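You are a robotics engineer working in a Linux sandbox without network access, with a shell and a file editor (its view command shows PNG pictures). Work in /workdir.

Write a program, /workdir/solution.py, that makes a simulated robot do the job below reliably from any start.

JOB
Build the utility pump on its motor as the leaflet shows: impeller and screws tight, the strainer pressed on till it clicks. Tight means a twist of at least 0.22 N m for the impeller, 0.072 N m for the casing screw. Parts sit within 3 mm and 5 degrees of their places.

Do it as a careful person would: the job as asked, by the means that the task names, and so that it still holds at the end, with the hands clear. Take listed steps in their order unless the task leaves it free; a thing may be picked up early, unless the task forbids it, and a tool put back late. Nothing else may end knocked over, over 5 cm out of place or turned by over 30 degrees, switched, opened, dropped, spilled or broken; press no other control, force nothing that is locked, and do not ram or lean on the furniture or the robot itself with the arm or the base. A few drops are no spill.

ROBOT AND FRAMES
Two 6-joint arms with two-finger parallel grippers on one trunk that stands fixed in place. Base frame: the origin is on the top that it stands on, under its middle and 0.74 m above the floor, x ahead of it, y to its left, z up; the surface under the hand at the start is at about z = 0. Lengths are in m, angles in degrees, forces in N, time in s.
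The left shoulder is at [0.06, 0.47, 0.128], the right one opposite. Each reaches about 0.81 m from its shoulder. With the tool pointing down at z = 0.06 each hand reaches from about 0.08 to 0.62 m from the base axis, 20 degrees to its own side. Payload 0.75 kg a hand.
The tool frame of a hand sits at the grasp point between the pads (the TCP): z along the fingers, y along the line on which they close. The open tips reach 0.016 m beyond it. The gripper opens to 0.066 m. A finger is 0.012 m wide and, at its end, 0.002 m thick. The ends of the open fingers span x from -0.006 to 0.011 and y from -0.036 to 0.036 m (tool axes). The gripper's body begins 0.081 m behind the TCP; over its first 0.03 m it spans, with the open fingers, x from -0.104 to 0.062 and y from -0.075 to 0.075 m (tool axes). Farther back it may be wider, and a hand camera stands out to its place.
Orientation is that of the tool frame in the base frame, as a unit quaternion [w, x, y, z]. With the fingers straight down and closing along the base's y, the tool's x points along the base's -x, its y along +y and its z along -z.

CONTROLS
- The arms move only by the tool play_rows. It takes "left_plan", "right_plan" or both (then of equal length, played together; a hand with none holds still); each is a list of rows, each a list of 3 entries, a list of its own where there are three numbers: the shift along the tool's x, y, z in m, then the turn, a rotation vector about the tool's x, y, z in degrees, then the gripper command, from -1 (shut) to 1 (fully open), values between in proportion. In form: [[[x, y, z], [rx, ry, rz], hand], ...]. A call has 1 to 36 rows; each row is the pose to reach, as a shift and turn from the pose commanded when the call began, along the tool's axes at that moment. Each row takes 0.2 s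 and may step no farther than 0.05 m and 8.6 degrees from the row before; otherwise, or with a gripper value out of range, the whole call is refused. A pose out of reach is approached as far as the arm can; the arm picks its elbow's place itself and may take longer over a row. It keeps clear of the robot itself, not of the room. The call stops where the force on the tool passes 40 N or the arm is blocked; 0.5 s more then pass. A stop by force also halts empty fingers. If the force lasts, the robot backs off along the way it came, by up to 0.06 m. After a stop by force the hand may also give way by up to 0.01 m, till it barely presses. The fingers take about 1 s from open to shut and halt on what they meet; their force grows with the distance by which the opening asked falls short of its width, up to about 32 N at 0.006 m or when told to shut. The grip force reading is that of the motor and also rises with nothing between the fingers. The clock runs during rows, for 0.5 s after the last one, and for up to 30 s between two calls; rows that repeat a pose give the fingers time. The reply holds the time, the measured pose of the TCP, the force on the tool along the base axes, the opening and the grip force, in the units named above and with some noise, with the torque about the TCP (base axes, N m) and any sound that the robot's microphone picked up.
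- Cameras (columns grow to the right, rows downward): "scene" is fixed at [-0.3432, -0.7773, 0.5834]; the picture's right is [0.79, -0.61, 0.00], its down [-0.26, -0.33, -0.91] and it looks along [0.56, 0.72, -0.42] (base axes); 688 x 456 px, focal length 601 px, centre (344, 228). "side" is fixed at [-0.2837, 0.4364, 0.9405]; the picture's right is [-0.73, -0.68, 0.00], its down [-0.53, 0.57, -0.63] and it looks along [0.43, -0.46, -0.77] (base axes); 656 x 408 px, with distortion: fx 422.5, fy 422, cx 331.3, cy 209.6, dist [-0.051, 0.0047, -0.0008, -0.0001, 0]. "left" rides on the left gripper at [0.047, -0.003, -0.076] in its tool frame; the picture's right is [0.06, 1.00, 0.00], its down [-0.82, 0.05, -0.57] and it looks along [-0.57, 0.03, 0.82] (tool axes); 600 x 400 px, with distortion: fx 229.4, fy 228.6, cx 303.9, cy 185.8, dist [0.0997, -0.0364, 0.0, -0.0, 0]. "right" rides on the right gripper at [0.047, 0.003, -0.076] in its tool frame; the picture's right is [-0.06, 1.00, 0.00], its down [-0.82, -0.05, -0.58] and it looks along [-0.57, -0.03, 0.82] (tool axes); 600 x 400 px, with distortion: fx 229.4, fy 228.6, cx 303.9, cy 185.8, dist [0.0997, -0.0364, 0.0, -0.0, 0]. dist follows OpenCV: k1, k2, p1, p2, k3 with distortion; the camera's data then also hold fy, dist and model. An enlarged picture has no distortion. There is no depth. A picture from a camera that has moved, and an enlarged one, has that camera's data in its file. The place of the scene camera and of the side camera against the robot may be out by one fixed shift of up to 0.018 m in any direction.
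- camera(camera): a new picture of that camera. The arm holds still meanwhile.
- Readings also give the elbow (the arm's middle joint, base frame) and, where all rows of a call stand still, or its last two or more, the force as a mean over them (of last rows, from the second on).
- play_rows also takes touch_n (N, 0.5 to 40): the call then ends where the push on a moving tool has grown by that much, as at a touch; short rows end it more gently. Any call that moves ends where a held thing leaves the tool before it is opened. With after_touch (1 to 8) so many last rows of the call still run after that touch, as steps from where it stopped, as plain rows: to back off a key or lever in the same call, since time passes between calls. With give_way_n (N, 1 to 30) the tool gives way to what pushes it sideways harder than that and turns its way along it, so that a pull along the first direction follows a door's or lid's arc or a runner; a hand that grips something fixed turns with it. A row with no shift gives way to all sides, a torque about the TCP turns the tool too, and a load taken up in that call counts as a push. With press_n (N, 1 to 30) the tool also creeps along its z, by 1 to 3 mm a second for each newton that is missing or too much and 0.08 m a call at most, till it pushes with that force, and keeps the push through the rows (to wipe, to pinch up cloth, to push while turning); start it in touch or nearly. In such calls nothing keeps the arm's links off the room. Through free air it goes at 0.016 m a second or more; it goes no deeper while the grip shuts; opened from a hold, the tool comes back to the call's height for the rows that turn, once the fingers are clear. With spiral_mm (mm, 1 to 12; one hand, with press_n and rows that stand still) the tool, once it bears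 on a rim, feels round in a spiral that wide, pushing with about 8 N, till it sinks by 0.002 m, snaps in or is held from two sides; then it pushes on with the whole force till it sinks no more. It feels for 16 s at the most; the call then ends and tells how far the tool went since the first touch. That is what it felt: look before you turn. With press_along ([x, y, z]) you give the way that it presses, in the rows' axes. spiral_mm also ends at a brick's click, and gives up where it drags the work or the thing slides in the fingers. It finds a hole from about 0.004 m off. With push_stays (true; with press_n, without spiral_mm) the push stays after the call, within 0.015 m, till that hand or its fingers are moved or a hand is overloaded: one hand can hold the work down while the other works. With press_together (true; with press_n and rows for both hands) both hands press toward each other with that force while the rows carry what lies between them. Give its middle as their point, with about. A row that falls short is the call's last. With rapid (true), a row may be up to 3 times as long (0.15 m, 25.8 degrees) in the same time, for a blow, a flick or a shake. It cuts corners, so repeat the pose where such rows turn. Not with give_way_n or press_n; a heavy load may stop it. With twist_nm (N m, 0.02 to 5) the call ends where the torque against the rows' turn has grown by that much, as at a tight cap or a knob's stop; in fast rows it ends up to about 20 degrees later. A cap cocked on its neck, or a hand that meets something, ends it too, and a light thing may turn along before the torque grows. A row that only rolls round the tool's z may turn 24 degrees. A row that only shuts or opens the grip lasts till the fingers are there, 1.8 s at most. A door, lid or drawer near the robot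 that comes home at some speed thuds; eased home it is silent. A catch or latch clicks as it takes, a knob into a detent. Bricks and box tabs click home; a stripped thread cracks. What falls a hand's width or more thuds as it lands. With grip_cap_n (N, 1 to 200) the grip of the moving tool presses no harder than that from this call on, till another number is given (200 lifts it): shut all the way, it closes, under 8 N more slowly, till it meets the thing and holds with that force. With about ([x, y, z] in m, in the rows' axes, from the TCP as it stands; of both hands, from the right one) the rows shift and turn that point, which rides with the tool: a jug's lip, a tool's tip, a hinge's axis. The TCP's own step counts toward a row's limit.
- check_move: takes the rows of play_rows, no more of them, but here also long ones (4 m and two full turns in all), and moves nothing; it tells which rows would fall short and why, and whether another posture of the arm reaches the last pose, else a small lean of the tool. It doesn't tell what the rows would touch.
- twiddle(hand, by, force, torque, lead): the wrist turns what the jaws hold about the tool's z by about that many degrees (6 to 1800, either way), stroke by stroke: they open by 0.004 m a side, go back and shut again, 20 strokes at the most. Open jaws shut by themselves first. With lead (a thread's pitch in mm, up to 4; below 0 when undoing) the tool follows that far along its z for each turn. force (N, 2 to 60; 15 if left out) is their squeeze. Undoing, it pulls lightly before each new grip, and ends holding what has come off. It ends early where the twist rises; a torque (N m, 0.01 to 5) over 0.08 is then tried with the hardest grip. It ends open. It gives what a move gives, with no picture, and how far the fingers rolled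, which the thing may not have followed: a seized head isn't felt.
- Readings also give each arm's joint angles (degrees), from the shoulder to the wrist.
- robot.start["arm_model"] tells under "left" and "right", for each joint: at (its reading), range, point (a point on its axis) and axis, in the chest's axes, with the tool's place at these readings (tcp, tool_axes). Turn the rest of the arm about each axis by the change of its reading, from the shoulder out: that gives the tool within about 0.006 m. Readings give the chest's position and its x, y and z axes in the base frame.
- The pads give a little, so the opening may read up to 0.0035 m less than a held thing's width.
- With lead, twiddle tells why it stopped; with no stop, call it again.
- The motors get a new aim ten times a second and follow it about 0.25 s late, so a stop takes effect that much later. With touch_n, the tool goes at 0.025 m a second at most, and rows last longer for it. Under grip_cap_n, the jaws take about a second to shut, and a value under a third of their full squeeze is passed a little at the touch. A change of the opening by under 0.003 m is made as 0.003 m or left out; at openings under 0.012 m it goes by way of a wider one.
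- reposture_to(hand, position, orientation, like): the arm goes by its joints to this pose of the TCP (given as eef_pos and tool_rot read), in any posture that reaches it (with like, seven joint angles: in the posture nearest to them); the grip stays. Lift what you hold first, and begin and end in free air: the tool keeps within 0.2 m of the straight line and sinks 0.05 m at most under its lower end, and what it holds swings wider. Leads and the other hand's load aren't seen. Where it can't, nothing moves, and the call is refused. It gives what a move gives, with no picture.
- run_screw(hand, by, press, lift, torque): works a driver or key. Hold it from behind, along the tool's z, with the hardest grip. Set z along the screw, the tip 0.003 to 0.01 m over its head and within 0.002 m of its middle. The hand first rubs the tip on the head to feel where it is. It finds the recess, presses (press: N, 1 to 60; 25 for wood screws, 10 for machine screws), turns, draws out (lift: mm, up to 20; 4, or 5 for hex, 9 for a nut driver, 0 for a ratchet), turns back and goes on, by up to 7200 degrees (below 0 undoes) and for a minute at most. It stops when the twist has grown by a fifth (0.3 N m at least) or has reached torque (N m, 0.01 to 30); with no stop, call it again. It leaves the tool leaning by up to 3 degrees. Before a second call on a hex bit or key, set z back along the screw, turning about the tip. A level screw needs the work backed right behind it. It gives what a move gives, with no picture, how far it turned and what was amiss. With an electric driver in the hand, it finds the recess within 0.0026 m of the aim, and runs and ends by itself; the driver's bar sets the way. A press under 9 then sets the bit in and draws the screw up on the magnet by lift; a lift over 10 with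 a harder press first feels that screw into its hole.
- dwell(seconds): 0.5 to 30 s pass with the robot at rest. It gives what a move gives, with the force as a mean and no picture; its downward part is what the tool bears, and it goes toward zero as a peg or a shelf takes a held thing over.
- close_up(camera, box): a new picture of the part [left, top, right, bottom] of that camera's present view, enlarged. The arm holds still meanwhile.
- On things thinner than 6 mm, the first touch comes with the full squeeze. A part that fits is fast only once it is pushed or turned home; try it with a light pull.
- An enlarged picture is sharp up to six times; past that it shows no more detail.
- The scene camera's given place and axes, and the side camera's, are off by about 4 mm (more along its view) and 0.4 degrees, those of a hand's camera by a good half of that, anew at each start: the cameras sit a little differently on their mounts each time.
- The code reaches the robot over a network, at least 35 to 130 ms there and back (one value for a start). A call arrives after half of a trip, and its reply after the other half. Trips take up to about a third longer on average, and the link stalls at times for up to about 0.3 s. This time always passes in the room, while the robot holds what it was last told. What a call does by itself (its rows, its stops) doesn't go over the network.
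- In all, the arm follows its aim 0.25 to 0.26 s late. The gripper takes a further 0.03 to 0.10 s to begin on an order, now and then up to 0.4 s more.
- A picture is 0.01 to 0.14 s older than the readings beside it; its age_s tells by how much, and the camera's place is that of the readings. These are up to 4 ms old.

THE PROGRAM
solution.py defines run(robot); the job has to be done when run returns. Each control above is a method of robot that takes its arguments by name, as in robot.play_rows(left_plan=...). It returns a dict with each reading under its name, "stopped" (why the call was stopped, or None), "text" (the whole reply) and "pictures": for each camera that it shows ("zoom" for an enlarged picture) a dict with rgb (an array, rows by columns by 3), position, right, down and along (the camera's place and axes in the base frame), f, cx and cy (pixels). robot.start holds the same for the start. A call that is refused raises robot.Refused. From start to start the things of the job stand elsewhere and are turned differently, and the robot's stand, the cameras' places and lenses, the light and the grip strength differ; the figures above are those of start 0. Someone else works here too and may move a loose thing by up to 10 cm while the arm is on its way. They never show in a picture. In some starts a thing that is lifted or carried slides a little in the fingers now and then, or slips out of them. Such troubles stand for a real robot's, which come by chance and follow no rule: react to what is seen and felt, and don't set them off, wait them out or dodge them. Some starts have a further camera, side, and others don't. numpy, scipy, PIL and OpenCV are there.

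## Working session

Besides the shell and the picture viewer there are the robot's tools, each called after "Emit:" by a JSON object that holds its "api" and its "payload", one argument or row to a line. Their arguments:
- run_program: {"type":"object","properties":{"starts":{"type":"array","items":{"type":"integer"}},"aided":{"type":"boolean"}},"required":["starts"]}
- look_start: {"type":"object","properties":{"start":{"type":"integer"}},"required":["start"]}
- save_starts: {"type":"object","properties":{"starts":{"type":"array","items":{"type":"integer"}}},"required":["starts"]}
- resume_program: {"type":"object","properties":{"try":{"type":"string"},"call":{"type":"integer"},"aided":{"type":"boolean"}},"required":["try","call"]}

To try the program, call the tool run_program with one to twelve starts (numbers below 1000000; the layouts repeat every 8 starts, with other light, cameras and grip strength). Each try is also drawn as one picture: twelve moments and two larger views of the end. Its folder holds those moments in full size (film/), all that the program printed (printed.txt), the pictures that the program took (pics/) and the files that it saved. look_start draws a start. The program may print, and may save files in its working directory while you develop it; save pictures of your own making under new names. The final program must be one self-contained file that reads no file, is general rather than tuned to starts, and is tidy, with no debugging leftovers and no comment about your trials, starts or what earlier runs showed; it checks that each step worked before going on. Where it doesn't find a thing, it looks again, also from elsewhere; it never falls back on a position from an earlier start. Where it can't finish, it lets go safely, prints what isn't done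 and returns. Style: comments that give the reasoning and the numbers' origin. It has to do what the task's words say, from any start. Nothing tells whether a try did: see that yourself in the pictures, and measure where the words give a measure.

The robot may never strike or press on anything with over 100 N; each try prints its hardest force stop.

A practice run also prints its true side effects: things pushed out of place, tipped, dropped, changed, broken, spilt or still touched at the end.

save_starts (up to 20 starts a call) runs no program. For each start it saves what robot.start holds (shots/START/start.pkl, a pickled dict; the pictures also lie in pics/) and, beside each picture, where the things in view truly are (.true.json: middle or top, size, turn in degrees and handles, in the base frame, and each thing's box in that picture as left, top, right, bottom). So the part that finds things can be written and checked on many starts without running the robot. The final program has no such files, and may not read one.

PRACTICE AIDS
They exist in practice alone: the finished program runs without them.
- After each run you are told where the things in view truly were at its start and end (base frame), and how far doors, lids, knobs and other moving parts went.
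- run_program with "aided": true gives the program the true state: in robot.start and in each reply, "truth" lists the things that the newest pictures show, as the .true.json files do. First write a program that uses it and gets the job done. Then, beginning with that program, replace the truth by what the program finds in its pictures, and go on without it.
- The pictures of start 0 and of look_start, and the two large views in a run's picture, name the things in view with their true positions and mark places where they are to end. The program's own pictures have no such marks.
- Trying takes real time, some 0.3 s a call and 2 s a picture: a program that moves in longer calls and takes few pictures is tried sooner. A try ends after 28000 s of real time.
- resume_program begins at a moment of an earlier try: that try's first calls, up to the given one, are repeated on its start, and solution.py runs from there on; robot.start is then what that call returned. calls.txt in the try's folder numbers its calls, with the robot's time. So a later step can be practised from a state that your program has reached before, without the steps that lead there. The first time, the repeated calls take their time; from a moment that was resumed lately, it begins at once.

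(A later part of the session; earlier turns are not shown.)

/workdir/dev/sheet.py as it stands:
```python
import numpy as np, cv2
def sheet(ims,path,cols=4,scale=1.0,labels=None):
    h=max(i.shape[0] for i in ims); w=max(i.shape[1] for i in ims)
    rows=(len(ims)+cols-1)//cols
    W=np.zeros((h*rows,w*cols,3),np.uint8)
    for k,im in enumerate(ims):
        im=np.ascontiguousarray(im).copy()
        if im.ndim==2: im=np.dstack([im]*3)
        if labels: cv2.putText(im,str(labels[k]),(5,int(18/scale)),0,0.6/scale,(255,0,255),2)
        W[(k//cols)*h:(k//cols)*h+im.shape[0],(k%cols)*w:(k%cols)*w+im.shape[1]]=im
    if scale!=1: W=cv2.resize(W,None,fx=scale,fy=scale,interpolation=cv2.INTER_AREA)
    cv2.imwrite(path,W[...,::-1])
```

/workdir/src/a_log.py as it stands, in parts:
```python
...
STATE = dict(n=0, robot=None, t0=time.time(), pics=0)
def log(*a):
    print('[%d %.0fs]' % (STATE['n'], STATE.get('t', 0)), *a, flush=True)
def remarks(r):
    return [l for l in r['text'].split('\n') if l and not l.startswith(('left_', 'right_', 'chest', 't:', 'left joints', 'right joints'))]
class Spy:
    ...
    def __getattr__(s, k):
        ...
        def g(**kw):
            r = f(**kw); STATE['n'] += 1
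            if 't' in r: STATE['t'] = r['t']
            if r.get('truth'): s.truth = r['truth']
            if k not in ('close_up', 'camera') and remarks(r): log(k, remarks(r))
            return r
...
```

Emit:
{"api": "run_program", "payload": {
  "starts": [16,17,18,19,20,21,22,23],
  "aided": true
}}

```text
start 16: the program ran to its end; ended at 101 s after 102 calls; force stops 0; side effects: none; picture: runs/012_start16/film.png
truly, at the start (base frame, m): seal seat middle [0.115, 0.262, 0.005], turned -110.0 degrees; shaft seal middle [0.004, 0.246, 0.006], turned -70.0 degrees; casing gasket middle [0.201, 0.363, 0.016], turned -90.0 degrees; volute casing middle [0.29, -0.226, 0.025], turned -85.0 degrees; impeller middle [0.11, 0.167, 0.006], turned -81.0 degrees; casing screw middle [0.072, -0.126, 0.029], turned -109.0 degrees; casing screw middle [0.059, -0.163, 0.029], turned -109.0 degrees; casing screw middle [0.046, -0.201, 0.029], turned -109.0 degrees; inlet strainer middle [0.256, -0.388, 0.012], turned -78.0 degrees; leaflet middle [0.408, 0.125, 0.133], turned -85.0 degrees; gasket rest middle [0.201, 0.363, 0.007], turned -90.0 degrees; stubby screwdriver middle [0.038, -0.299, 0.054], turned 97.0 degrees; driver holder middle [0.04, -0.302, 0.018], turned -73.0 degrees
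truly, at the end (base frame, m): seal seat middle [0.115, 0.262, 0.005], turned -110.0 degrees; shaft seal middle [0.004, 0.246, 0.006], turned -70.0 degrees; casing gasket middle [0.201, 0.363, 0.016], turned -90.0 degrees; volute casing middle [0.29, -0.226, 0.025], turned -85.0 degrees; impeller middle [0.11, 0.167, 0.006], turned -81.0 degrees; casing screw middle [0.072, -0.126, 0.029], turned -109.0 degrees; casing screw middle [0.059, -0.163, 0.029], turned -109.0 degrees; casing screw middle [0.046, -0.201, 0.029], turned -109.0 degrees; inlet strainer middle [0.256, -0.388, 0.012], turned -78.0 degrees; leaflet middle [0.408, 0.125, 0.133], turned -85.0 degrees; gasket rest middle [0.201, 0.363, 0.007], turned -90.0 degrees; stubby screwdriver middle [0.038, -0.299, 0.054], turned 97.0 degrees; driver holder middle [0.04, -0.302, 0.018], turned -73.0 degrees
 check_move ['every row is in reach']
[20 18s] calibration 0 surprise 0.8 [-0.27 -0.01  0.27] [ 0.05 -0.04  0.13]
[21 18s] check_move ['every row is in reach']
[23 21s] calibration 0 surprise 1.2 [ 0.09 -0.19 -0.28] [ 0.06 -0.11  0.08]
[24 21s] check_move ['every row is in reach']
[26 24s] calibration 0 surprise 8.1 [-0.   -0.25  0.52] [ 0.44 -0.08  0.2 ]
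[27 24s] check_move ['every row is in reach']
[29 28s] calibration 0 surprise 2.4 [-0.13  0.08 -0.27] [-0.13 -0.11  0.16]
[29 28s] left errors [ 0.07  0.1  -0.53 -0.01  0.46  0.02 -0.02 -0.44 -0.23  0.32 -0.12 -1.88 -1.48 -2.08 -2.78  0.33 -0.07 -0.  ] motor [176.22  30.5  100.     0.29]
[30 28s] check_move ['every row is in reach']
[33 30s] check_move ['every row is in reach']
[36 33s] check_move ['every row is in reach']
[39 35s] check_move ['every row is in reach']
[42 39s] check_move ['every row is in reach']
[45 41s] check_move ['every row is in reach']
[48 43s] check_move ['every row is in reach']
[51 46s] check_move ['every row is in reach']
[54 50s] check_move ['every row is in reach']
[56 53s] check_move ['every row is in reach']
[58 57s] calibration 18 surprise 0.8 [-12.07  10.91   6.36] [1.78 0.91 2.43]
[59 57s] check_move ['every row is in reach']
[61 60s] calibration 18 surprise 8.6 [-0.43  2.08 -1.61] [ 0.35 -0.06 -0.14]
[62 60s] check_move ['every row is in reach']
[64 63s] calibration 18 surprise 1.1 [-0.44 -0.58 -0.19] [0.12 0.19 0.05]
[65 63s] check_move ['every row is in reach']
[67 66s] calibration 18 surprise 36.9 [ 0.31 -0.4  -0.77] [ 1.06 -0.13 -0.18]
[68 66s] check_move ['every row is in reach']
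[70 69s] calibration 18 surprise 5.8 [-0.14 -0.48 -0.7 ] [-0.29 -0.08  0.43]
[71 69s] check_move ['every row is in reach']
[73 72s] calibration 18 surprise 3.6 [-0.44 -0.23 -0.65] [-0.   -0.26  0.17]
[74 72s] check_move ['every row is in reach']
[76 76s] calibration 18 surprise 8.7 [ 0.06  0.63 -0.46] [0.4  0.04 0.29]
[76 76s] right errors [ 0.56  0.84 -0.22  0.06  0.    0.03  0.1   0.12  0.21 -1.45  2.07  2.89 -0.86 -0.71  1.   -0.22 -0.14 -0.07] motor [171.92  28.69 100.    -0.23]
[77 76s] check_move ['every row is in reach']
[80 79s] check_move ['every row is in reach']
[83 81s] check_move ['every row is in reach']
[86 83s] check_move ['every row is in reach']
[89 87s] check_move ['every row is in reach']
[92 89s] check_move ['every row is in reach']
[95 91s] check_move ['every row is in reach']
[98 95s] check_move ['every row is in reach']
[101 99s] check_move ['every row is in reach']

start 17: the program ran to its end; ended at 94 s after 102 calls; force stops 0; side effects: none; picture: runs/012_start17/film.png
truly, at the start (base frame, m): seal seat middle [0.008, 0.202, 0.005], turned -55.0 degrees; shaft seal middle [0.176, 0.189, 0.006], turned -99.0 degrees; casing gasket middle [0.249, 0.423, 0.016], turned -83.0 degrees; volute casing middle [0.189, -0.217, 0.025], turned -84.0 degrees; impeller middle [0.261, 0.263, 0.006], turned -94.0 degrees; casing screw middle [0.055, -0.118, 0.029], turned -82.0 degrees; casing screw middle [0.06, -0.158, 0.029], turned -82.0 degrees; casing screw middle [0.066, -0.198, 0.029], turned -82.0 degrees; inlet strainer middle [0.196, -0.399, 0.012], turned -112.0 degrees; gasket rest middle [0.249, 0.423, 0.007], turned -83.0 degrees; stubby screwdriver middle [0.02, -0.31, 0.054], turned 61.0 degrees; driver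 holder middle [0.02, -0.313, 0.018], turned -109.0 degrees
truly, at the end (base frame, m): seal seat middle [0.008, 0.202, 0.005], turned -55.0 degrees; shaft seal middle [0.176, 0.189, 0.006], turned -99.0 degrees; casing gasket middle [0.249, 0.423, 0.016], turned -83.0 degrees; volute casing middle [0.189, -0.217, 0.025], turned -84.0 degrees; impeller middle [0.261, 0.263, 0.006], turned -94.0 degrees; casing screw middle [0.055, -0.118, 0.029], turned -82.0 degrees; casing screw middle [0.06, -0.158, 0.029], turned -82.0 degrees; casing screw middle [0.066, -0.198, 0.029], turned -82.0 degrees; inlet strainer middle [0.196, -0.399, 0.012], turned -112.0 degrees; gasket rest middle [0.249, 0.423, 0.007], turned -83.0 degrees; stubby screwdriver middle [0.02, -0.31, 0.054], turned 61.0 degrees; driver holder middle [0.02, -0.313, 0.018], turned -109.0 degrees
] check_move ['every row is in reach']
[20 16s] calibration 0 surprise 1.3 [-0.09  0.21  0.42] [0.01 0.13 0.09]
[21 16s] check_move ['every row is in reach']
[23 19s] calibration 0 surprise 2.6 [ 0.03 -0.62  0.12] [ 0.04 -0.11  0.08]
[24 19s] check_move ['every row is in reach']
[26 22s] calibration 0 surprise 4.6 [ 0.25 -0.25  0.02] [ 0.3  -0.17  0.19]
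[27 22s] check_move ['every row is in reach']
[29 26s] calibration 0 surprise 1.6 [-0.52 -0.06 -0.23] [-0.02  0.05  0.09]
[29 26s] left errors [-0.65  0.44 -0.99 -0.02  0.07 -0.04  0.16 -0.17  0.17 -2.35 -2.27 -3.6  -0.01 -1.27 -3.03  0.15  0.2   0.15] motor [186.06  34.75 100.     0.73]
[30 26s] check_move ['every row is in reach']
[33 29s] check_move ['every row is in reach']
[36 31s] check_move ['every row is in reach']
[39 33s] check_move ['every row is in reach']
[42 36s] check_move ['every row is in reach']
[45 38s] check_move ['every row is in reach']
[48 40s] check_move ['every row is in reach']
[51 44s] check_move ['every row is in reach']
[54 47s] check_move ['every row is in reach']
[56 49s] check_move ['every row is in reach']
[58 53s] calibration 18 surprise 0.8 [ -4.74 -16.79  -2.35] [-2.11  0.6  -0.6 ]
[59 53s] check_move ['every row is in reach']
[61 57s] calibration 18 surprise 1.4 [-0.36  0.3  -1.06] [ 0.14  0.05 -0.04]
[62 57s] check_move ['every row is in reach']
[64 60s] calibration 18 surprise 6.0 [-0.8  -1.36 -0.03] [ 0.17 -0.21  0.05]
[65 60s] check_move ['every row is in reach']
[67 62s] calibration 18 surprise 6.5 [ 0.33  0.34 -0.48] [-0.29 -0.02 -0.23]
[68 62s] check_move ['every row is in reach']
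[70 65s] calibration 18 surprise 2.7 [-0.15  0.4   0.62] [-0.05  0.05  0.26]
[71 65s] check_move ['every row is in reach']
[73 68s] calibration 18 surprise 1.8 [0.31 0.04 0.1 ] [0.17 0.16 0.08]
[74 68s] check_move ['every row is in reach']
[76 71s] calibration 18 surprise 3.0 [-0.44  0.25 -0.6 ] [ 0.12  0.01 -0.06]
[76 71s] right errors [ 0.17  2.01 -3.18 -0.08  0.37  0.07  0.27 -0.19 -0.58 -0.38 -1.36  0.05 -2.06 -2.31 -4.56 -0.03 -0.11 -0.03] motor [182.9   31.88 100.     0.31]
[77 71s] check_move ['every row is in reach']
[80 74s] check_move ['every row is in reach']
[83 76s] check_move ['every row is in reach']
[86 78s] check_move ['every row is in reach']
[89 82s] check_move ['every row is in reach']
[92 84s] check_move ['every row is in reach']
[95 86s] check_move ['every row is in reach']
[98 89s] check_move ['every row is in reach']
[101 93s] check_move ['every row is in reach']

start 18: the program crashed; ended at 72 s after 76 calls; force stops 0; side effects: none; picture: runs/012_start18/film.png
truly, at the start (base frame, m): seal seat middle [0.016, 0.224, 0.005], turned -117.0 degrees; shaft seal middle [-0.083, 0.243, 0.006], turned -115.0 degrees; casing gasket middle [0.202, 0.328, 0.016], turned -91.0 degrees; volute casing middle [0.175, -0.173, 0.025], turned -73.0 degrees; impeller middle [0.098, 0.315, 0.006], turned -79.0 degrees; casing screw middle [-0.007, -0.103, 0.029], turned -58.0 degrees; casing screw middle [0.015, -0.137, 0.029], turned -58.0 degrees; casing screw middle [0.036, -0.171, 0.029], turned -58.0 degrees; inlet strainer middle [0.139, -0.339, 0.012], turned -66.0 degrees; gasket rest middle [0.202, 0.328, 0.007], turned -91.0 degrees; leaflet middle [0.393, 0.154, 0.133], turned -90.0 degrees; stubby screwdriver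 middle [0.026, -0.298, 0.054], turned 78.0 degrees; bearing box middle [0.611, -0.42, 0.04], turned -96.0 degrees; driver holder middle [0.027, -0.302, 0.018], turned -93.0 degrees
truly, at the end (base frame, m): seal seat middle [0.016, 0.224, 0.005], turned -117.0 degrees; shaft seal middle [-0.083, 0.243, 0.006], turned -115.0 degrees; casing gasket middle [0.202, 0.328, 0.016], turned -91.0 degrees; volute casing middle [0.175, -0.173, 0.025], turned -73.0 degrees; impeller middle [0.098, 0.315, 0.006], turned -79.0 degrees; casing screw middle [-0.007, -0.103, 0.029], turned -58.0 degrees; casing screw middle [0.015, -0.137, 0.029], turned -58.0 degrees; casing screw middle [0.036, -0.171, 0.029], turned -58.0 degrees; inlet strainer middle [0.139, -0.339, 0.012], turned -66.0 degrees; screw holder middle [0.015, -0.137, 0.012], turned -58.0 degrees; leaflet middle [0.393, 0.154, 0.133], turned -90.0 degrees; gasket rest middle [0.202, 0.328, 0.007], turned -91.0 degrees; stubby screwdriver middle [0.026, -0.298, 0.054], turned 78.0 degrees; driver holder middle [0.027, -0.302, 0.018], turned -93.0 degrees
1  0.3  -0.14] [-0.04 -0.08  0.05]
[29 26s] left errors [-0.71 -0.31 -1.81  0.27 -0.02 -0.01  0.05 -0.25 -0.16 -2.76  1.14  0.97  0.45 -0.75 -0.35  0.01 -0.04 -0.05] motor [127.58  84.41 100.     1.29]
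[30 26s] check_move ['every row is in reach']
[33 29s] check_move ['every row is in reach']
[36 31s] check_move ['every row is in reach']
[39 33s] check_move ['every row is in reach']
[42 37s] check_move ['every row is in reach']
[45 39s] check_move ['every row is in reach']
[48 40s] check_move ['every row is in reach']
[51 44s] check_move ['every row is in reach']
[54 48s] check_move ['every row is in reach']
[56 50s] check_move ['every row is in reach']
[58 54s] calibration 18 surprise 1.2 [ -5.57 -13.37  -2.62] [-1.07  1.92 -1.21]
[59 54s] check_move ['every row is in reach']
[61 58s] calibration 18 surprise 12.1 [-1.04  0.15 -3.34] [-0.91 -0.08 -0.18]
[62 58s] check_move ['every row is in reach']
[64 60s] calibration 18 surprise 9.1 [ 0.41 -0.32  0.14] [ 0.53 -0.06  0.11]
[65 60s] check_move ['every row is in reach']
[67 63s] calibration 18 surprise 1.5 [-0.1   0.28 -0.51] [-0.04  0.14  0.01]
[68 63s] check_move ['every row is in reach']
[70 66s] calibration 18 surprise 7.1 [-0.04 -0.37  0.45] [-0.18  0.25  0.45]
[71 66s] check_move ['every row is in reach']
[73 68s] calibration 18 surprise 5.1 [ 0.4  -0.41 -0.1 ] [0.02 0.1  0.37]
[74 68s] check_move ['every row is in reach']
[76 72s] calibration 18 surprise 2.2 [-0.08  0.43 -0.33] [ 0.18 -0.03  0.06]
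[76 72s] right errors [-0.05  3.   -1.97 -0.37  0.39  0.25  1.01 -0.8   0.31 -2.13 -1.35  0.7   2.41  2.65  3.38  0.14 -0.14 -0.12] motor [123.48  80.72 100.     0.62]
[76 72s] the right arm finds no clear way
[76 72s] the right arm finds no clear way
[76 72s] the right arm finds no clear way
[76 72s] the right arm finds no clear way
[76 72s] the right arm finds no clear way
[76 72s] the right arm finds no clear way
[76 72s] the right arm finds no clear way
[76 72s] the right arm finds no clear way
Traceback (most recent call last):
  File "solution.py", line 15, in run
    c.travel(a,[c.homes[a.name]])
    ~~~~~~~~^^^^^^^^^^^^^^^^^^^^^
  File "/workdir/src/f_cell.py", line 92, in travel
    raise Trouble(f"the {arm.name} arm finds no clear way")
c_arm.Trouble: the right arm finds no clear way

start 19: the program ran to its end; ended at 97 s after 102 calls; force stops 0; side effects: none; picture: runs/012_start19/film.png
truly, at the start (base frame, m): seal seat middle [0.017, 0.243, 0.005], turned -60.0 degrees; shaft seal middle [0.064, 0.308, 0.006], turned -68.0 degrees; casing gasket middle [0.202, 0.353, 0.016], turned -91.0 degrees; volute casing middle [0.23, -0.197, 0.025], turned -76.0 degrees; impeller middle [0.028, 0.124, 0.006], turned -103.0 degrees; casing screw middle [0.041, -0.136, 0.029], turned -55.0 degrees; casing screw middle [0.064, -0.169, 0.029], turned -55.0 degrees; casing screw middle [0.087, -0.201, 0.029], turned -55.0 degrees; inlet strainer middle [0.194, -0.35, 0.012], turned -104.0 degrees; gasket rest middle [0.202, 0.353, 0.007], turned -91.0 degrees; stubby screwdriver middle [0.064, -0.308, 0.054], turned 52.0 degrees; leaflet middle [0.449, -0.073, 0.133], turned -93.0 degrees; driver holder middle [0.064, -0.312, 0.018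], turned -118.0 degrees
truly, at the end (base frame, m): seal seat middle [0.017, 0.243, 0.005], turned -60.0 degrees; shaft seal middle [0.064, 0.308, 0.006], turned -68.0 degrees; casing gasket middle [0.202, 0.353, 0.016], turned -91.0 degrees; volute casing middle [0.23, -0.197, 0.025], turned -76.0 degrees; impeller middle [0.028, 0.124, 0.006], turned -103.0 degrees; casing screw middle [0.041, -0.136, 0.029], turned -55.0 degrees; casing screw middle [0.064, -0.169, 0.029], turned -55.0 degrees; casing screw middle [0.087, -0.201, 0.029], turned -55.0 degrees; inlet strainer middle [0.194, -0.35, 0.012], turned -104.0 degrees; gasket rest middle [0.202, 0.353, 0.007], turned -91.0 degrees; stubby screwdriver middle [0.064, -0.308, 0.054], turned 52.0 degrees; leaflet middle [0.449, -0.073, 0.133], turned -93.0 degrees; driver holder middle [0.064, -0.312, 0.018], turned -118.0 degrees
heck_move ['every row is in reach']
[20 17s] calibration 0 surprise 1.7 [-0.28 -0.04  0.76] [ 0.05 -0.24  0.02]
[21 17s] check_move ['every row is in reach']
[23 20s] calibration 0 surprise 2.6 [-0.21  0.19  0.23] [-0.02 -0.22  0.12]
[24 20s] check_move ['every row is in reach']
[26 23s] calibration 0 surprise 6.1 [ 0.03 -0.23 -0.27] [ 0.04 -0.29  0.35]
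[27 23s] check_move ['every row is in reach']
[29 27s] calibration 0 surprise 1.2 [ 0.3   0.34 -0.22] [-0.05  0.08  0.04]
[29 27s] left errors [ 0.47  0.08  0.37  0.26  0.26  0.08 -0.31 -0.18 -0.39  1.97  0.43 -2.31 -1.65  1.15  3.01  0.13 -0.03 -0.01] motor [176.06  26.41 100.    -0.18]
[30 27s] check_move ['every row is in reach']
[33 29s] check_move ['every row is in reach']
[36 32s] check_move ['every row is in reach']
[39 34s] check_move ['every row is in reach']
[42 37s] check_move ['every row is in reach']
[45 39s] check_move ['every row is in reach']
[48 41s] check_move ['every row is in reach']
[51 45s] check_move ['every row is in reach']
[54 48s] check_move ['every row is in reach']
[56 50s] check_move ['every row is in reach']
[58 54s] calibration 18 surprise 1.2 [ 2.18 -7.02 -1.65] [-1.83  0.58  1.54]
[59 54s] check_move ['every row is in reach']
[61 58s] calibration 18 surprise 3.6 [ 0.94 -0.24 -0.73] [ 0.12 -0.34 -0.31]
[62 58s] check_move ['every row is in reach']
[64 61s] calibration 18 surprise 2.8 [-0.65 -0.9  -0.57] [-0.03  0.23 -0.06]
[65 61s] check_move ['every row is in reach']
[67 64s] calibration 18 surprise 3.6 [ 0.04 -0.3  -0.63] [ 0.18 -0.18 -0.22]
[68 64s] check_move ['every row is in reach']
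[70 66s] calibration 18 surprise 1.7 [-0.52  0.35  0.63] [-0.02 -0.04  0.16]
[71 66s] check_move ['every row is in reach']
[73 69s] calibration 18 surprise 8.9 [ 0.07  1.27 -0.43] [0.36 0.34 0.15]
[74 69s] check_move ['every row is in reach']
[76 73s] calibration 18 surprise 3.2 [ 0.4  -0.07  0.01] [ 0.17 -0.04  0.26]
[76 73s] right errors [-0.77 -1.02 -2.27  0.07  0.04  0.07  0.27 -0.05 -0.15 -0.47 -1.55  1.33 -3.5   1.92  4.48  0.12 -0.13 -0.02] motor [180.03  28.28 100.     0.25]
[77 73s] check_move ['every row is in reach']
[80 76s] check_move ['every row is in reach']
[83 78s] check_move ['every row is in reach']
[86 80s] check_move ['every row is in reach']
[89 84s] check_move ['every row is in reach']
[92 86s] check_move ['every row is in reach']
[95 88s] check_move ['every row is in reach']
[98 91s] check_move ['every row is in reach']
[101 95s] check_move ['every row is in reach']

start 20: the program ran to its end; ended at 99 s after 105 calls; force stops 0; side effects: none; picture: runs/012_start20/film.png
truly, at the start (base frame, m): seal seat middle [0.024, 0.257, 0.005], turned -53.0 degrees; shaft seal middle [0.137, 0.185, 0.006], turned -53.0 degrees; casing gasket middle [0.268, 0.395, 0.016], turned -85.0 degrees; volute casing middle [0.294, -0.206, 0.025], turned -81.0 degrees; impeller middle [0.149, 0.254, 0.006], turned -116.0 degrees; casing screw middle [0.038, -0.095, 0.029], turned -108.0 degrees; casing screw middle [0.026, -0.133, 0.029], turned -108.0 degrees; casing screw middle [0.013, -0.171, 0.029], turned -108.0 degrees; inlet strainer middle [0.189, -0.363, 0.012], turned -59.0 degrees; gasket rest middle [0.268, 0.395, 0.007], turned -85.0 degrees; leaflet middle [0.492, 0.158, 0.133], turned -105.0 degrees; stubby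 screwdriver middle [0.063, -0.309, 0.054], turned 87.0 degrees; driver holder middle [0.065, -0.312, 0.018], turned -83.0 degrees
truly, at the end (base frame, m): seal seat middle [0.024, 0.257, 0.005], turned -53.0 degrees; shaft seal middle [0.137, 0.185, 0.006], turned -53.0 degrees; casing gasket middle [0.268, 0.395, 0.016], turned -85.0 degrees; volute casing middle [0.294, -0.206, 0.025], turned -81.0 degrees; impeller middle [0.149, 0.254, 0.006], turned -116.0 degrees; casing screw middle [0.038, -0.095, 0.029], turned -108.0 degrees; casing screw middle [0.026, -0.133, 0.029], turned -108.0 degrees; casing screw middle [0.013, -0.171, 0.029], turned -108.0 degrees; inlet strainer middle [0.189, -0.363, 0.012], turned -59.0 degrees; gasket rest middle [0.268, 0.395, 0.007], turned -85.0 degrees; leaflet middle [0.492, 0.158, 0.133], turned -105.0 degrees; stubby screwdriver middle [0.063, -0.309, 0.054], turned 87.0 degrees; driver holder middle [0.065, -0.312, 0.018], turned -83.0 degrees
ation 0 surprise 1.9 [-0.19  0.03  0.37] [ 0.14 -0.3   0.1 ]
[21 17s] check_move ['every row is in reach']
[23 20s] calibration 0 surprise 1.8 [-0.6  -0.07 -0.  ] [ 0.01 -0.12 -0.08]
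[24 20s] check_move ['every row is in reach']
[26 23s] calibration 0 surprise 7.7 [-0.67 -0.18  0.23] [ 0.29 -0.1   0.27]
[27 23s] check_move ['every row is in reach']
[29 27s] calibration 0 surprise 2.7 [ 0.61  0.26 -0.1 ] [-0.17 -0.02  0.13]
[29 27s] left errors [-0.37  0.57 -0.77  0.11  0.47  0.01  0.   -0.37 -0.56 -0.93 -1.71  0.97  0.85 -0.32  4.01 -0.17 -0.25 -0.22] motor [188.09  31.1  100.     0.58]
[30 27s] check_move ['every row is in reach']
[33 29s] check_move ['every row is in reach']
[36 32s] check_move ['every row is in reach']
[39 34s] check_move ['every row is in reach']
[42 37s] check_move ['every row is in reach']
[45 39s] check_move ['every row is in reach']
[48 41s] check_move ['every row is in reach']
[51 44s] check_move ['every row is in reach']
[54 48s] check_move ['every row is in reach']
[56 50s] check_move ['every row is in reach']
[58 54s] calibration 18 surprise 1.3 [-11.37  -2.2    2.28] [ 0.19  0.99 -3.29]
[59 54s] check_move ['every row is in reach']
[61 57s] calibration 18 surprise 2.1 [-0.37  1.3   0.68] [ 0.36  0.07 -0.17]
[62 57s] check_move ['every row is in reach']
[65 60s] check_move ['every row is in reach']
[67 63s] calibration 18 surprise 11.8 [-0.18 -0.81 -0.2 ] [0.7  0.11 0.06]
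[68 63s] check_move ['every row is in reach']
[70 66s] calibration 18 surprise 1.9 [ 0.38 -0.19 -0.68] [-0.24  0.03  0.03]
[71 66s] check_move ['every row is in reach']
[73 69s] calibration 18 surprise 9.6 [-0.37 -1.84 -0.42] [-0.5  -0.12  0.19]
[74 69s] check_move ['every row is in reach']
[76 72s] calibration 18 surprise 5.0 [ 0.55  0.66 -0.29] [ 0.27 -0.02 -0.01]
[77 72s] check_move ['every row is in reach']
[79 75s] calibration 18 surprise 6.5 [-0.54 -0.07  0.53] [-0.34  0.22  0.18]
[79 75s] right errors [ 0.95  0.    0.74  0.12  0.06 -0.07 -0.29  0.74 -0.49 -0.46  0.06 -3.1   0.52  0.14  1.41 -0.16 -0.24 -0.16] motor [182.51  29.72 100.    -0.07]
[80 75s] check_move ['every row is in reach']
[83 78s] check_move ['every row is in reach']
[86 80s] check_move ['every row is in reach']
[89 82s] check_move ['every row is in reach']
[92 86s] check_move ['every row is in reach']
[95 88s] check_move ['every row is in reach']
[98 90s] check_move ['every row is in reach']
[101 93s] check_move ['every row is in reach']
[104 97s] check_move ['every row is in reach']

start 21: the program crashed; ended at 72 s after 76 calls; force stops 0; side effects: none; picture: runs/012_start21/film.png
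truly, at the start (base frame, m): seal seat middle [0.197, -0.154, 0.005], turned 93.0 degrees; shaft seal middle [0.112, -0.061, 0.006], turned 96.0 degrees; casing gasket middle [0.137, -0.291, 0.016], turned 116.0 degrees; volute casing middle [0.016, 0.265, 0.025], turned 106.0 degrees; impeller middle [0.032, -0.11, 0.006], turned 116.0 degrees; casing screw middle [0.271, 0.126, 0.029], turned 121.0 degrees; casing screw middle [0.251, 0.161, 0.029], turned 121.0 degrees; casing screw middle [0.23, 0.195, 0.029], turned 121.0 degrees; inlet strainer middle [0.175, 0.374, 0.012], turned 74.0 degrees; screw holder middle [0.251, 0.161, 0.012], turned 121.0 degrees; gasket rest middle [0.137, -0.291, 0.007], turned 116.0 degrees; stubby screwdriver middle [0.245, 0.461, 0.054], turned -95.0 degrees; driver holder middle [0.243, 0.464, 0.018], turned 95.0 degrees
truly, at the end (base frame, m): seal seat middle [0.197, -0.154, 0.005], turned 93.0 degrees; shaft seal middle [0.112, -0.061, 0.006], turned 96.0 degrees; casing gasket middle [0.137, -0.291, 0.016], turned 116.0 degrees; volute casing middle [0.016, 0.265, 0.025], turned 106.0 degrees; impeller middle [0.032, -0.11, 0.006], turned 116.0 degrees; casing screw middle [0.271, 0.126, 0.029], turned 121.0 degrees; casing screw middle [0.251, 0.161, 0.029], turned 121.0 degrees; casing screw middle [0.23, 0.195, 0.029], turned 121.0 degrees; inlet strainer middle [0.175, 0.374, 0.012], turned 74.0 degrees; screw holder middle [0.251, 0.161, 0.012], turned 121.0 degrees; leaflet middle [-0.206, 0.132, 0.133], turned 83.0 degrees; stubby screwdriver middle [0.245, 0.461, 0.054], turned -95.0 degrees; gasket rest middle [0.137, -0.291, 0.007], turned 116.0 degrees; driver holder middle [0.243, 0.464, 0.018], turned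 95.0 degrees
[-0.66 -0.06 -0.6 ] [ 0.21 -0.05 -0.26]
[29 26s] left errors [-0.1   0.65  1.51  0.38 -0.06  0.03 -0.16 -0.5   0.68  0.1  -2.79 -1.36  0.54 -1.53 -2.94 -0.17  0.01 -0.01] motor [ 132.8    71.68  100.   -179.74]
[30 26s] check_move ['every row is in reach']
[33 29s] check_move ['every row is in reach']
[36 31s] check_move ['every row is in reach']
[39 33s] check_move ['every row is in reach']
[42 37s] check_move ['every row is in reach']
[45 39s] check_move ['every row is in reach']
[48 40s] check_move ['every row is in reach']
[51 44s] check_move ['every row is in reach']
[54 48s] check_move ['every row is in reach']
[56 51s] check_move ['every row is in reach']
[58 54s] calibration 18 surprise 0.5 [ 4.47  6.56 -1.69] [0.71 0.51 0.02]
[59 54s] check_move ['every row is in reach']
[61 58s] calibration 18 surprise 0.6 [-0.17  0.19 -0.59] [0.23 0.13 0.05]
[62 58s] check_move ['every row is in reach']
[64 60s] calibration 18 surprise 0.4 [-0.04  0.1  -0.11] [ 0.04  0.07 -0.09]
[65 60s] check_move ['every row is in reach']
[67 63s] calibration 18 surprise 6.7 [0.31 0.91 0.24] [ 0.19 -0.23  0.09]
[68 63s] check_move ['every row is in reach']
[70 66s] calibration 18 surprise 5.6 [-0.06 -0.95 -0.11] [-0.22 -0.19 -0.02]
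[71 66s] check_move ['every row is in reach']
[73 69s] calibration 18 surprise 5.3 [-0.03 -0.13  0.77] [0.14 0.21 0.3 ]
[74 69s] check_move ['every row is in reach']
[76 72s] calibration 18 surprise 2.5 [-0.19 -0.21 -0.22] [-0.08  0.12 -0.21]
[76 72s] right errors [ 0.52  1.16 -2.81 -0.12  0.35 -0.03 -0.17 -0.26 -0.56  0.22 -0.11  0.25 -0.66  1.39  2.68  0.04 -0.05 -0.  ] motor [ 129.72   70.06  100.   -180.13]
[76 72s] the right arm finds no clear way
[76 72s] the right arm finds no clear way
[76 72s] the right arm finds no clear way
[76 72s] the right arm finds no clear way
[76 72s] the right arm finds no clear way
[76 72s] the right arm finds no clear way
[76 72s] the right arm finds no clear way
[76 72s] the right arm finds no clear way
Traceback (most recent call last):
  File "solution.py", line 15, in run
    c.travel(a,[c.homes[a.name]])
    ~~~~~~~~^^^^^^^^^^^^^^^^^^^^^
  File "/workdir/src/f_cell.py", line 92, in travel
    raise Trouble(f"the {arm.name} arm finds no clear way")
c_arm.Trouble: the right arm finds no clear way

start 22: the program ran to its end; ended at 97 s after 102 calls; force stops 0; side effects: none; picture: runs/012_start22/film.png
truly, at the start (base frame, m): seal seat middle [0.107, 0.208, 0.005], turned -118.0 degrees; shaft seal middle [0.058, 0.297, 0.006], turned -61.0 degrees; casing gasket middle [0.264, 0.391, 0.016], turned -97.0 degrees; volute casing middle [0.233, -0.204, 0.025], turned -71.0 degrees; impeller middle [0.03, 0.162, 0.006], turned -52.0 degrees; casing screw middle [0.077, -0.168, 0.029], turned -113.0 degrees; casing screw middle [0.062, -0.205, 0.029], turned -113.0 degrees; inlet strainer middle [0.204, -0.348, 0.012], turned -83.0 degrees; leaflet middle [0.49, -0.071, 0.133], turned -79.0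 degrees; gasket rest middle [0.264, 0.391, 0.007], turned -97.0 degrees; screw holder middle [0.077, -0.168, 0.012], turned -113.0 degrees; stubby screwdriver middle [0.038, -0.312, 0.054], turned 81.0 degrees; driver holder middle [0.039, -0.315, 0.018], turned -89.0 degrees
truly, at the end (base frame, m): seal seat middle [0.107, 0.208, 0.005], turned -118.0 degrees; shaft seal middle [0.058, 0.297, 0.006], turned -61.0 degrees; casing gasket middle [0.264, 0.391, 0.016], turned -97.0 degrees; volute casing middle [0.233, -0.204, 0.025], turned -71.0 degrees; impeller middle [0.03, 0.162, 0.006], turned -52.0 degrees; casing screw middle [0.077, -0.168, 0.029], turned -113.0 degrees; casing screw middle [0.062, -0.205, 0.029], turned -113.0 degrees; inlet strainer middle [0.204, -0.348, 0.012], turned -83.0 degrees; leaflet middle [0.49, -0.071, 0.133], turned -79.0 degrees; gasket rest middle [0.264, 0.391, 0.007], turned -97.0 degrees; screw holder middle [0.077, -0.168, 0.012], turned -113.0 degrees; stubby screwdriver middle [0.038, -0.312, 0.054], turned 81.0 degrees; driver holder middle [0.039, -0.315, 0.018], turned -89.0 degrees
8 14s] check_move ['every row is in reach']
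[20 17s] calibration 0 surprise 6.6 [-0.2  -0.66  1.04] [0.29 0.15 0.04]
[21 17s] check_move ['every row is in reach']
[23 20s] calibration 0 surprise 1.3 [ 0.13 -0.22  0.26] [ 0.11  0.1  -0.01]
[24 20s] check_move ['every row is in reach']
[26 23s] calibration 0 surprise 2.8 [ 0.58 -0.26  0.23] [ 0.21 -0.11  0.08]
[27 23s] check_move ['every row is in reach']
[29 27s] calibration 0 surprise 3.1 [-0.8   0.05  0.01] [-0.11 -0.04  0.06]
[29 27s] left errors [-0.02 -0.29  1.66 -0.02 -0.3  -0.02  0.06  0.32  0.36 -0.45  0.64 -0.59 -1.04  0.8   3.44  0.28 -0.05 -0.02] motor [171.36  31.97 100.     0.36]
[30 27s] check_move ['every row is in reach']
[33 29s] check_move ['every row is in reach']
[36 31s] check_move ['every row is in reach']
[39 33s] check_move ['every row is in reach']
[42 37s] check_move ['every row is in reach']
[45 39s] check_move ['every row is in reach']
[48 41s] check_move ['every row is in reach']
[51 44s] check_move ['every row is in reach']
[54 48s] check_move ['every row is in reach']
[56 51s] check_move ['every row is in reach']
[58 54s] calibration 18 surprise 0.6 [ 1.11 -0.39  2.3 ] [0.78 0.3  0.95]
[59 54s] check_move ['every row is in reach']
[61 58s] calibration 18 surprise 7.9 [-1.21  1.49  0.21] [0.   0.51 0.5 ]
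[62 58s] check_move ['every row is in reach']
[64 60s] calibration 18 surprise 8.2 [ 0.65 -0.22 -0.39] [-0.33  0.43 -0.1 ]
[65 60s] check_move ['every row is in reach']
[67 63s] calibration 18 surprise 2.6 [ 0.25  0.32 -0.68] [-0.06  0.05 -0.07]
[68 63s] check_move ['every row is in reach']
[70 66s] calibration 18 surprise 7.6 [ 0.42 -0.04  0.6 ] [-0.24  0.19  0.32]
[71 66s] check_move ['every row is in reach']
[73 69s] calibration 18 surprise 11.3 [0.25 0.52 0.35] [-0.24  0.46  0.29]
[74 69s] check_move ['every row is in reach']
[76 72s] calibration 18 surprise 4.6 [-0.43  0.17 -0.33] [ 0.17 -0.24 -0.08]
[76 72s] right errors [-0.19  1.23 -1.63  0.07 -0.18  0.08  0.35  0.13  0.1  -0.38  0.53  1.58 -1.14 -0.71  1.04 -0.33 -0.13 -0.05] motor [171.53  30.74 100.     0.36]
[77 72s] check_move ['every row is in reach']
[80 75s] check_move ['every row is in reach']
[83 77s] check_move ['every row is in reach']
[86 79s] check_move ['every row is in reach']
[89 83s] check_move ['every row is in reach']
[92 85s] check_move ['every row is in reach']
[95 86s] check_move ['every row is in reach']
[98 90s] check_move ['every row is in reach']
[101 94s] check_move ['every row is in reach']

start 23: the program crashed; ended at 98 s after 100 calls; force stops 0; side effects: none; picture: runs/012_start23/film.png
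truly, at the start (base frame, m): seal seat middle [0.036, 0.229, 0.005], turned -107.0 degrees; shaft seal middle [-0.038, 0.166, 0.006], turned -94.0 degrees; casing gasket middle [0.231, 0.377, 0.016], turned -128.0 degrees; volute casing middle [0.281, -0.207, 0.025], turned -89.0 degrees; impeller middle [0.257, 0.225, 0.006], turned -76.0 degrees; casing screw middle [0.017, -0.115, 0.029], turned -76.0 degrees; casing screw middle [0.027, -0.154, 0.029], turned -76.0 degrees; casing screw middle [0.037, -0.193, 0.029], turned -76.0 degrees; inlet strainer middle [0.228, -0.396, 0.012], turned -61.0 degrees; leaflet middle [0.476, 0.14, 0.133], turned -79.0 degrees; gasket rest middle [0.231, 0.377, 0.007], turned -128.0 degrees; screw holder middle [0.027, -0.154, 0.012], turned -76.0 degrees; stubby screwdriver middle [0.05, -0.284, 0.054], turned 83.0 degrees; driver holder middle [0.052, -0.287, 0.018], turned -87.0 degrees
truly, at the end (base frame, m): seal seat middle [0.036, 0.229, 0.005], turned -107.0 degrees; shaft seal middle [-0.038, 0.166, 0.006], turned -94.0 degrees; casing gasket middle [0.231, 0.377, 0.016], turned -128.0 degrees; volute casing middle [0.281, -0.207, 0.025], turned -89.0 degrees; impeller middle [0.257, 0.225, 0.006], turned -76.0 degrees; casing screw middle [0.017, -0.115, 0.029], turned -76.0 degrees; casing screw middle [0.027, -0.154, 0.029], turned -76.0 degrees; casing screw middle [0.037, -0.193, 0.029], turned -76.0 degrees; inlet strainer middle [0.228, -0.396, 0.012], turned -61.0 degrees; stubby screwdriver middle [0.05, -0.284, 0.054], turned 83.0 degrees; leaflet middle [0.476, 0.14, 0.133], turned -79.0 degrees; driver holder middle [0.052, -0.287, 0.018], turned -87.0 degrees; gasket rest middle [0.231, 0.377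, 0.007], turned -128.0 degrees; screw holder middle [0.027, -0.154, 0.012], turned -76.0 degrees
0.17]
[29 28s] left errors [ 0.06 -0.58 -2.04 -0.39  0.44 -0.02  0.19 -0.1  -0.39 -0.09  2.37  5.46 -0.28  1.02 -1.67  0.08 -0.1  -0.13] motor [167.16  29.18 100.     0.08]
[30 28s] check_move ['every row is in reach']
[33 30s] check_move ['every row is in reach']
[36 33s] check_move ['every row is in reach']
[39 35s] check_move ['every row is in reach']
[42 39s] check_move ['every row is in reach']
[45 41s] check_move ['every row is in reach']
[48 43s] check_move ['every row is in reach']
[51 46s] check_move ['every row is in reach']
[54 50s] check_move ['every row is in reach']
[56 52s] check_move ['every row is in reach']
[58 56s] calibration 18 surprise 1.4 [9.68 6.28 3.07] [ 0.12 -0.75 -0.76]
[59 56s] check_move ['every row is in reach']
[61 60s] calibration 18 surprise 7.9 [-0.03  0.85 -0.16] [ 0.79 -0.52 -0.02]
[62 60s] check_move ['every row is in reach']
[64 62s] calibration 18 surprise 3.6 [-0.67 -0.43  1.11] [-0.19 -0.13  0.17]
[65 62s] check_move ['every row is in reach']
[67 65s] calibration 18 surprise 27.9 [ 0.17 -0.11 -0.74] [ 0.94 -0.41 -0.29]
[68 65s] check_move ['every row is in reach']
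[70 68s] calibration 18 surprise 9.0 [-0.1  -0.23 -0.72] [-0.25  0.09  0.52]
[71 68s] check_move ['every row is in reach']
[73 71s] calibration 18 surprise 6.4 [-0.09 -0.61 -0.86] [-0.19  0.26  0.36]
[74 71s] check_move ['every row is in reach']
[76 75s] calibration 18 surprise 4.0 [ 0.12  0.63 -0.01] [ 0.23 -0.22 -0.06]
[76 75s] right errors [-0.34 -1.29 -0.7  -0.01  0.02 -0.02 -0.06 -0.06  0.29  1.06  0.69 -0.75 -0.4   0.38 -7.4  -0.05 -0.24 -0.13] motor [170.23  31.11 100.     0.45]
[77 75s] check_move ['every row is in reach']
[80 78s] check_move ['every row is in reach']
[83 80s] check_move ['every row is in reach']
[86 83s] check_move ['every row is in reach']
[89 86s] check_move ['every row is in reach']
[92 88s] check_move ['every row is in reach']
[95 90s] check_move ['every row is in reach']
[98 94s] check_move ['every row is in reach']
Traceback (most recent call last):
  File "solution.py", line 15, in run
    c.travel(a,[c.homes[a.name]])
    ~~~~~~~~^^^^^^^^^^^^^^^^^^^^^
  File "/workdir/src/f_cell.py", line 92, in travel
    raise Trouble(f"the {arm.name} arm finds no clear way")
c_arm.Trouble: the right arm finds no clear way
```

```bash
cd /workdir; python3 - <<'E'
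s=open('src/a_log.py').read()
s=s.replace('''    print('[%d %.0fs]' % (STATE['n'], STATE.get('t', 0)), *a, flush=True)''','''    with open(STATE.get('file', 'log.txt'), 'a') as f: print('[%d %.0fs]' % (STATE['n'], STATE.get('t', 0)), *a, file=f)''')
s=s.replace("if k not in ('close_up', 'camera') and remarks(r)","if k not in ('close_up', 'camera') and remarks(r) and remarks(r) != ['every row is in reach']")
open('src/a_log.py','w').write(s)
E
cat > dev/ss.py <<'E'
import sys,glob,cv2; sys.path[:0]=['/workdir/dev']
from sheet import sheet
# ss.py run first last [cols] [scale]
run=glob.glob('/workdir/runs/%s*'%sys.argv[1])[0]; a,b=int(sys.argv[2]),int(sys.argv[3])
fs=[f for f in sorted(glob.glob(run+'/seen/*.jpg')) if a<=int(f.split('/')[-1][:4])<=b]
cols=int(sys.argv[4]) if len(sys.argv)>4 else 3; sc=float(sys.argv[5]) if len(sys.argv)>5 else 1
print(len(fs)); sheet([cv2.imread(f)[...,::-1] for f in fs[:24]],'/workdir/v/a.png',cols,sc)
E
python3 dev/ss.py 012_start18 0 56 4 0.75
```

```text
19
```

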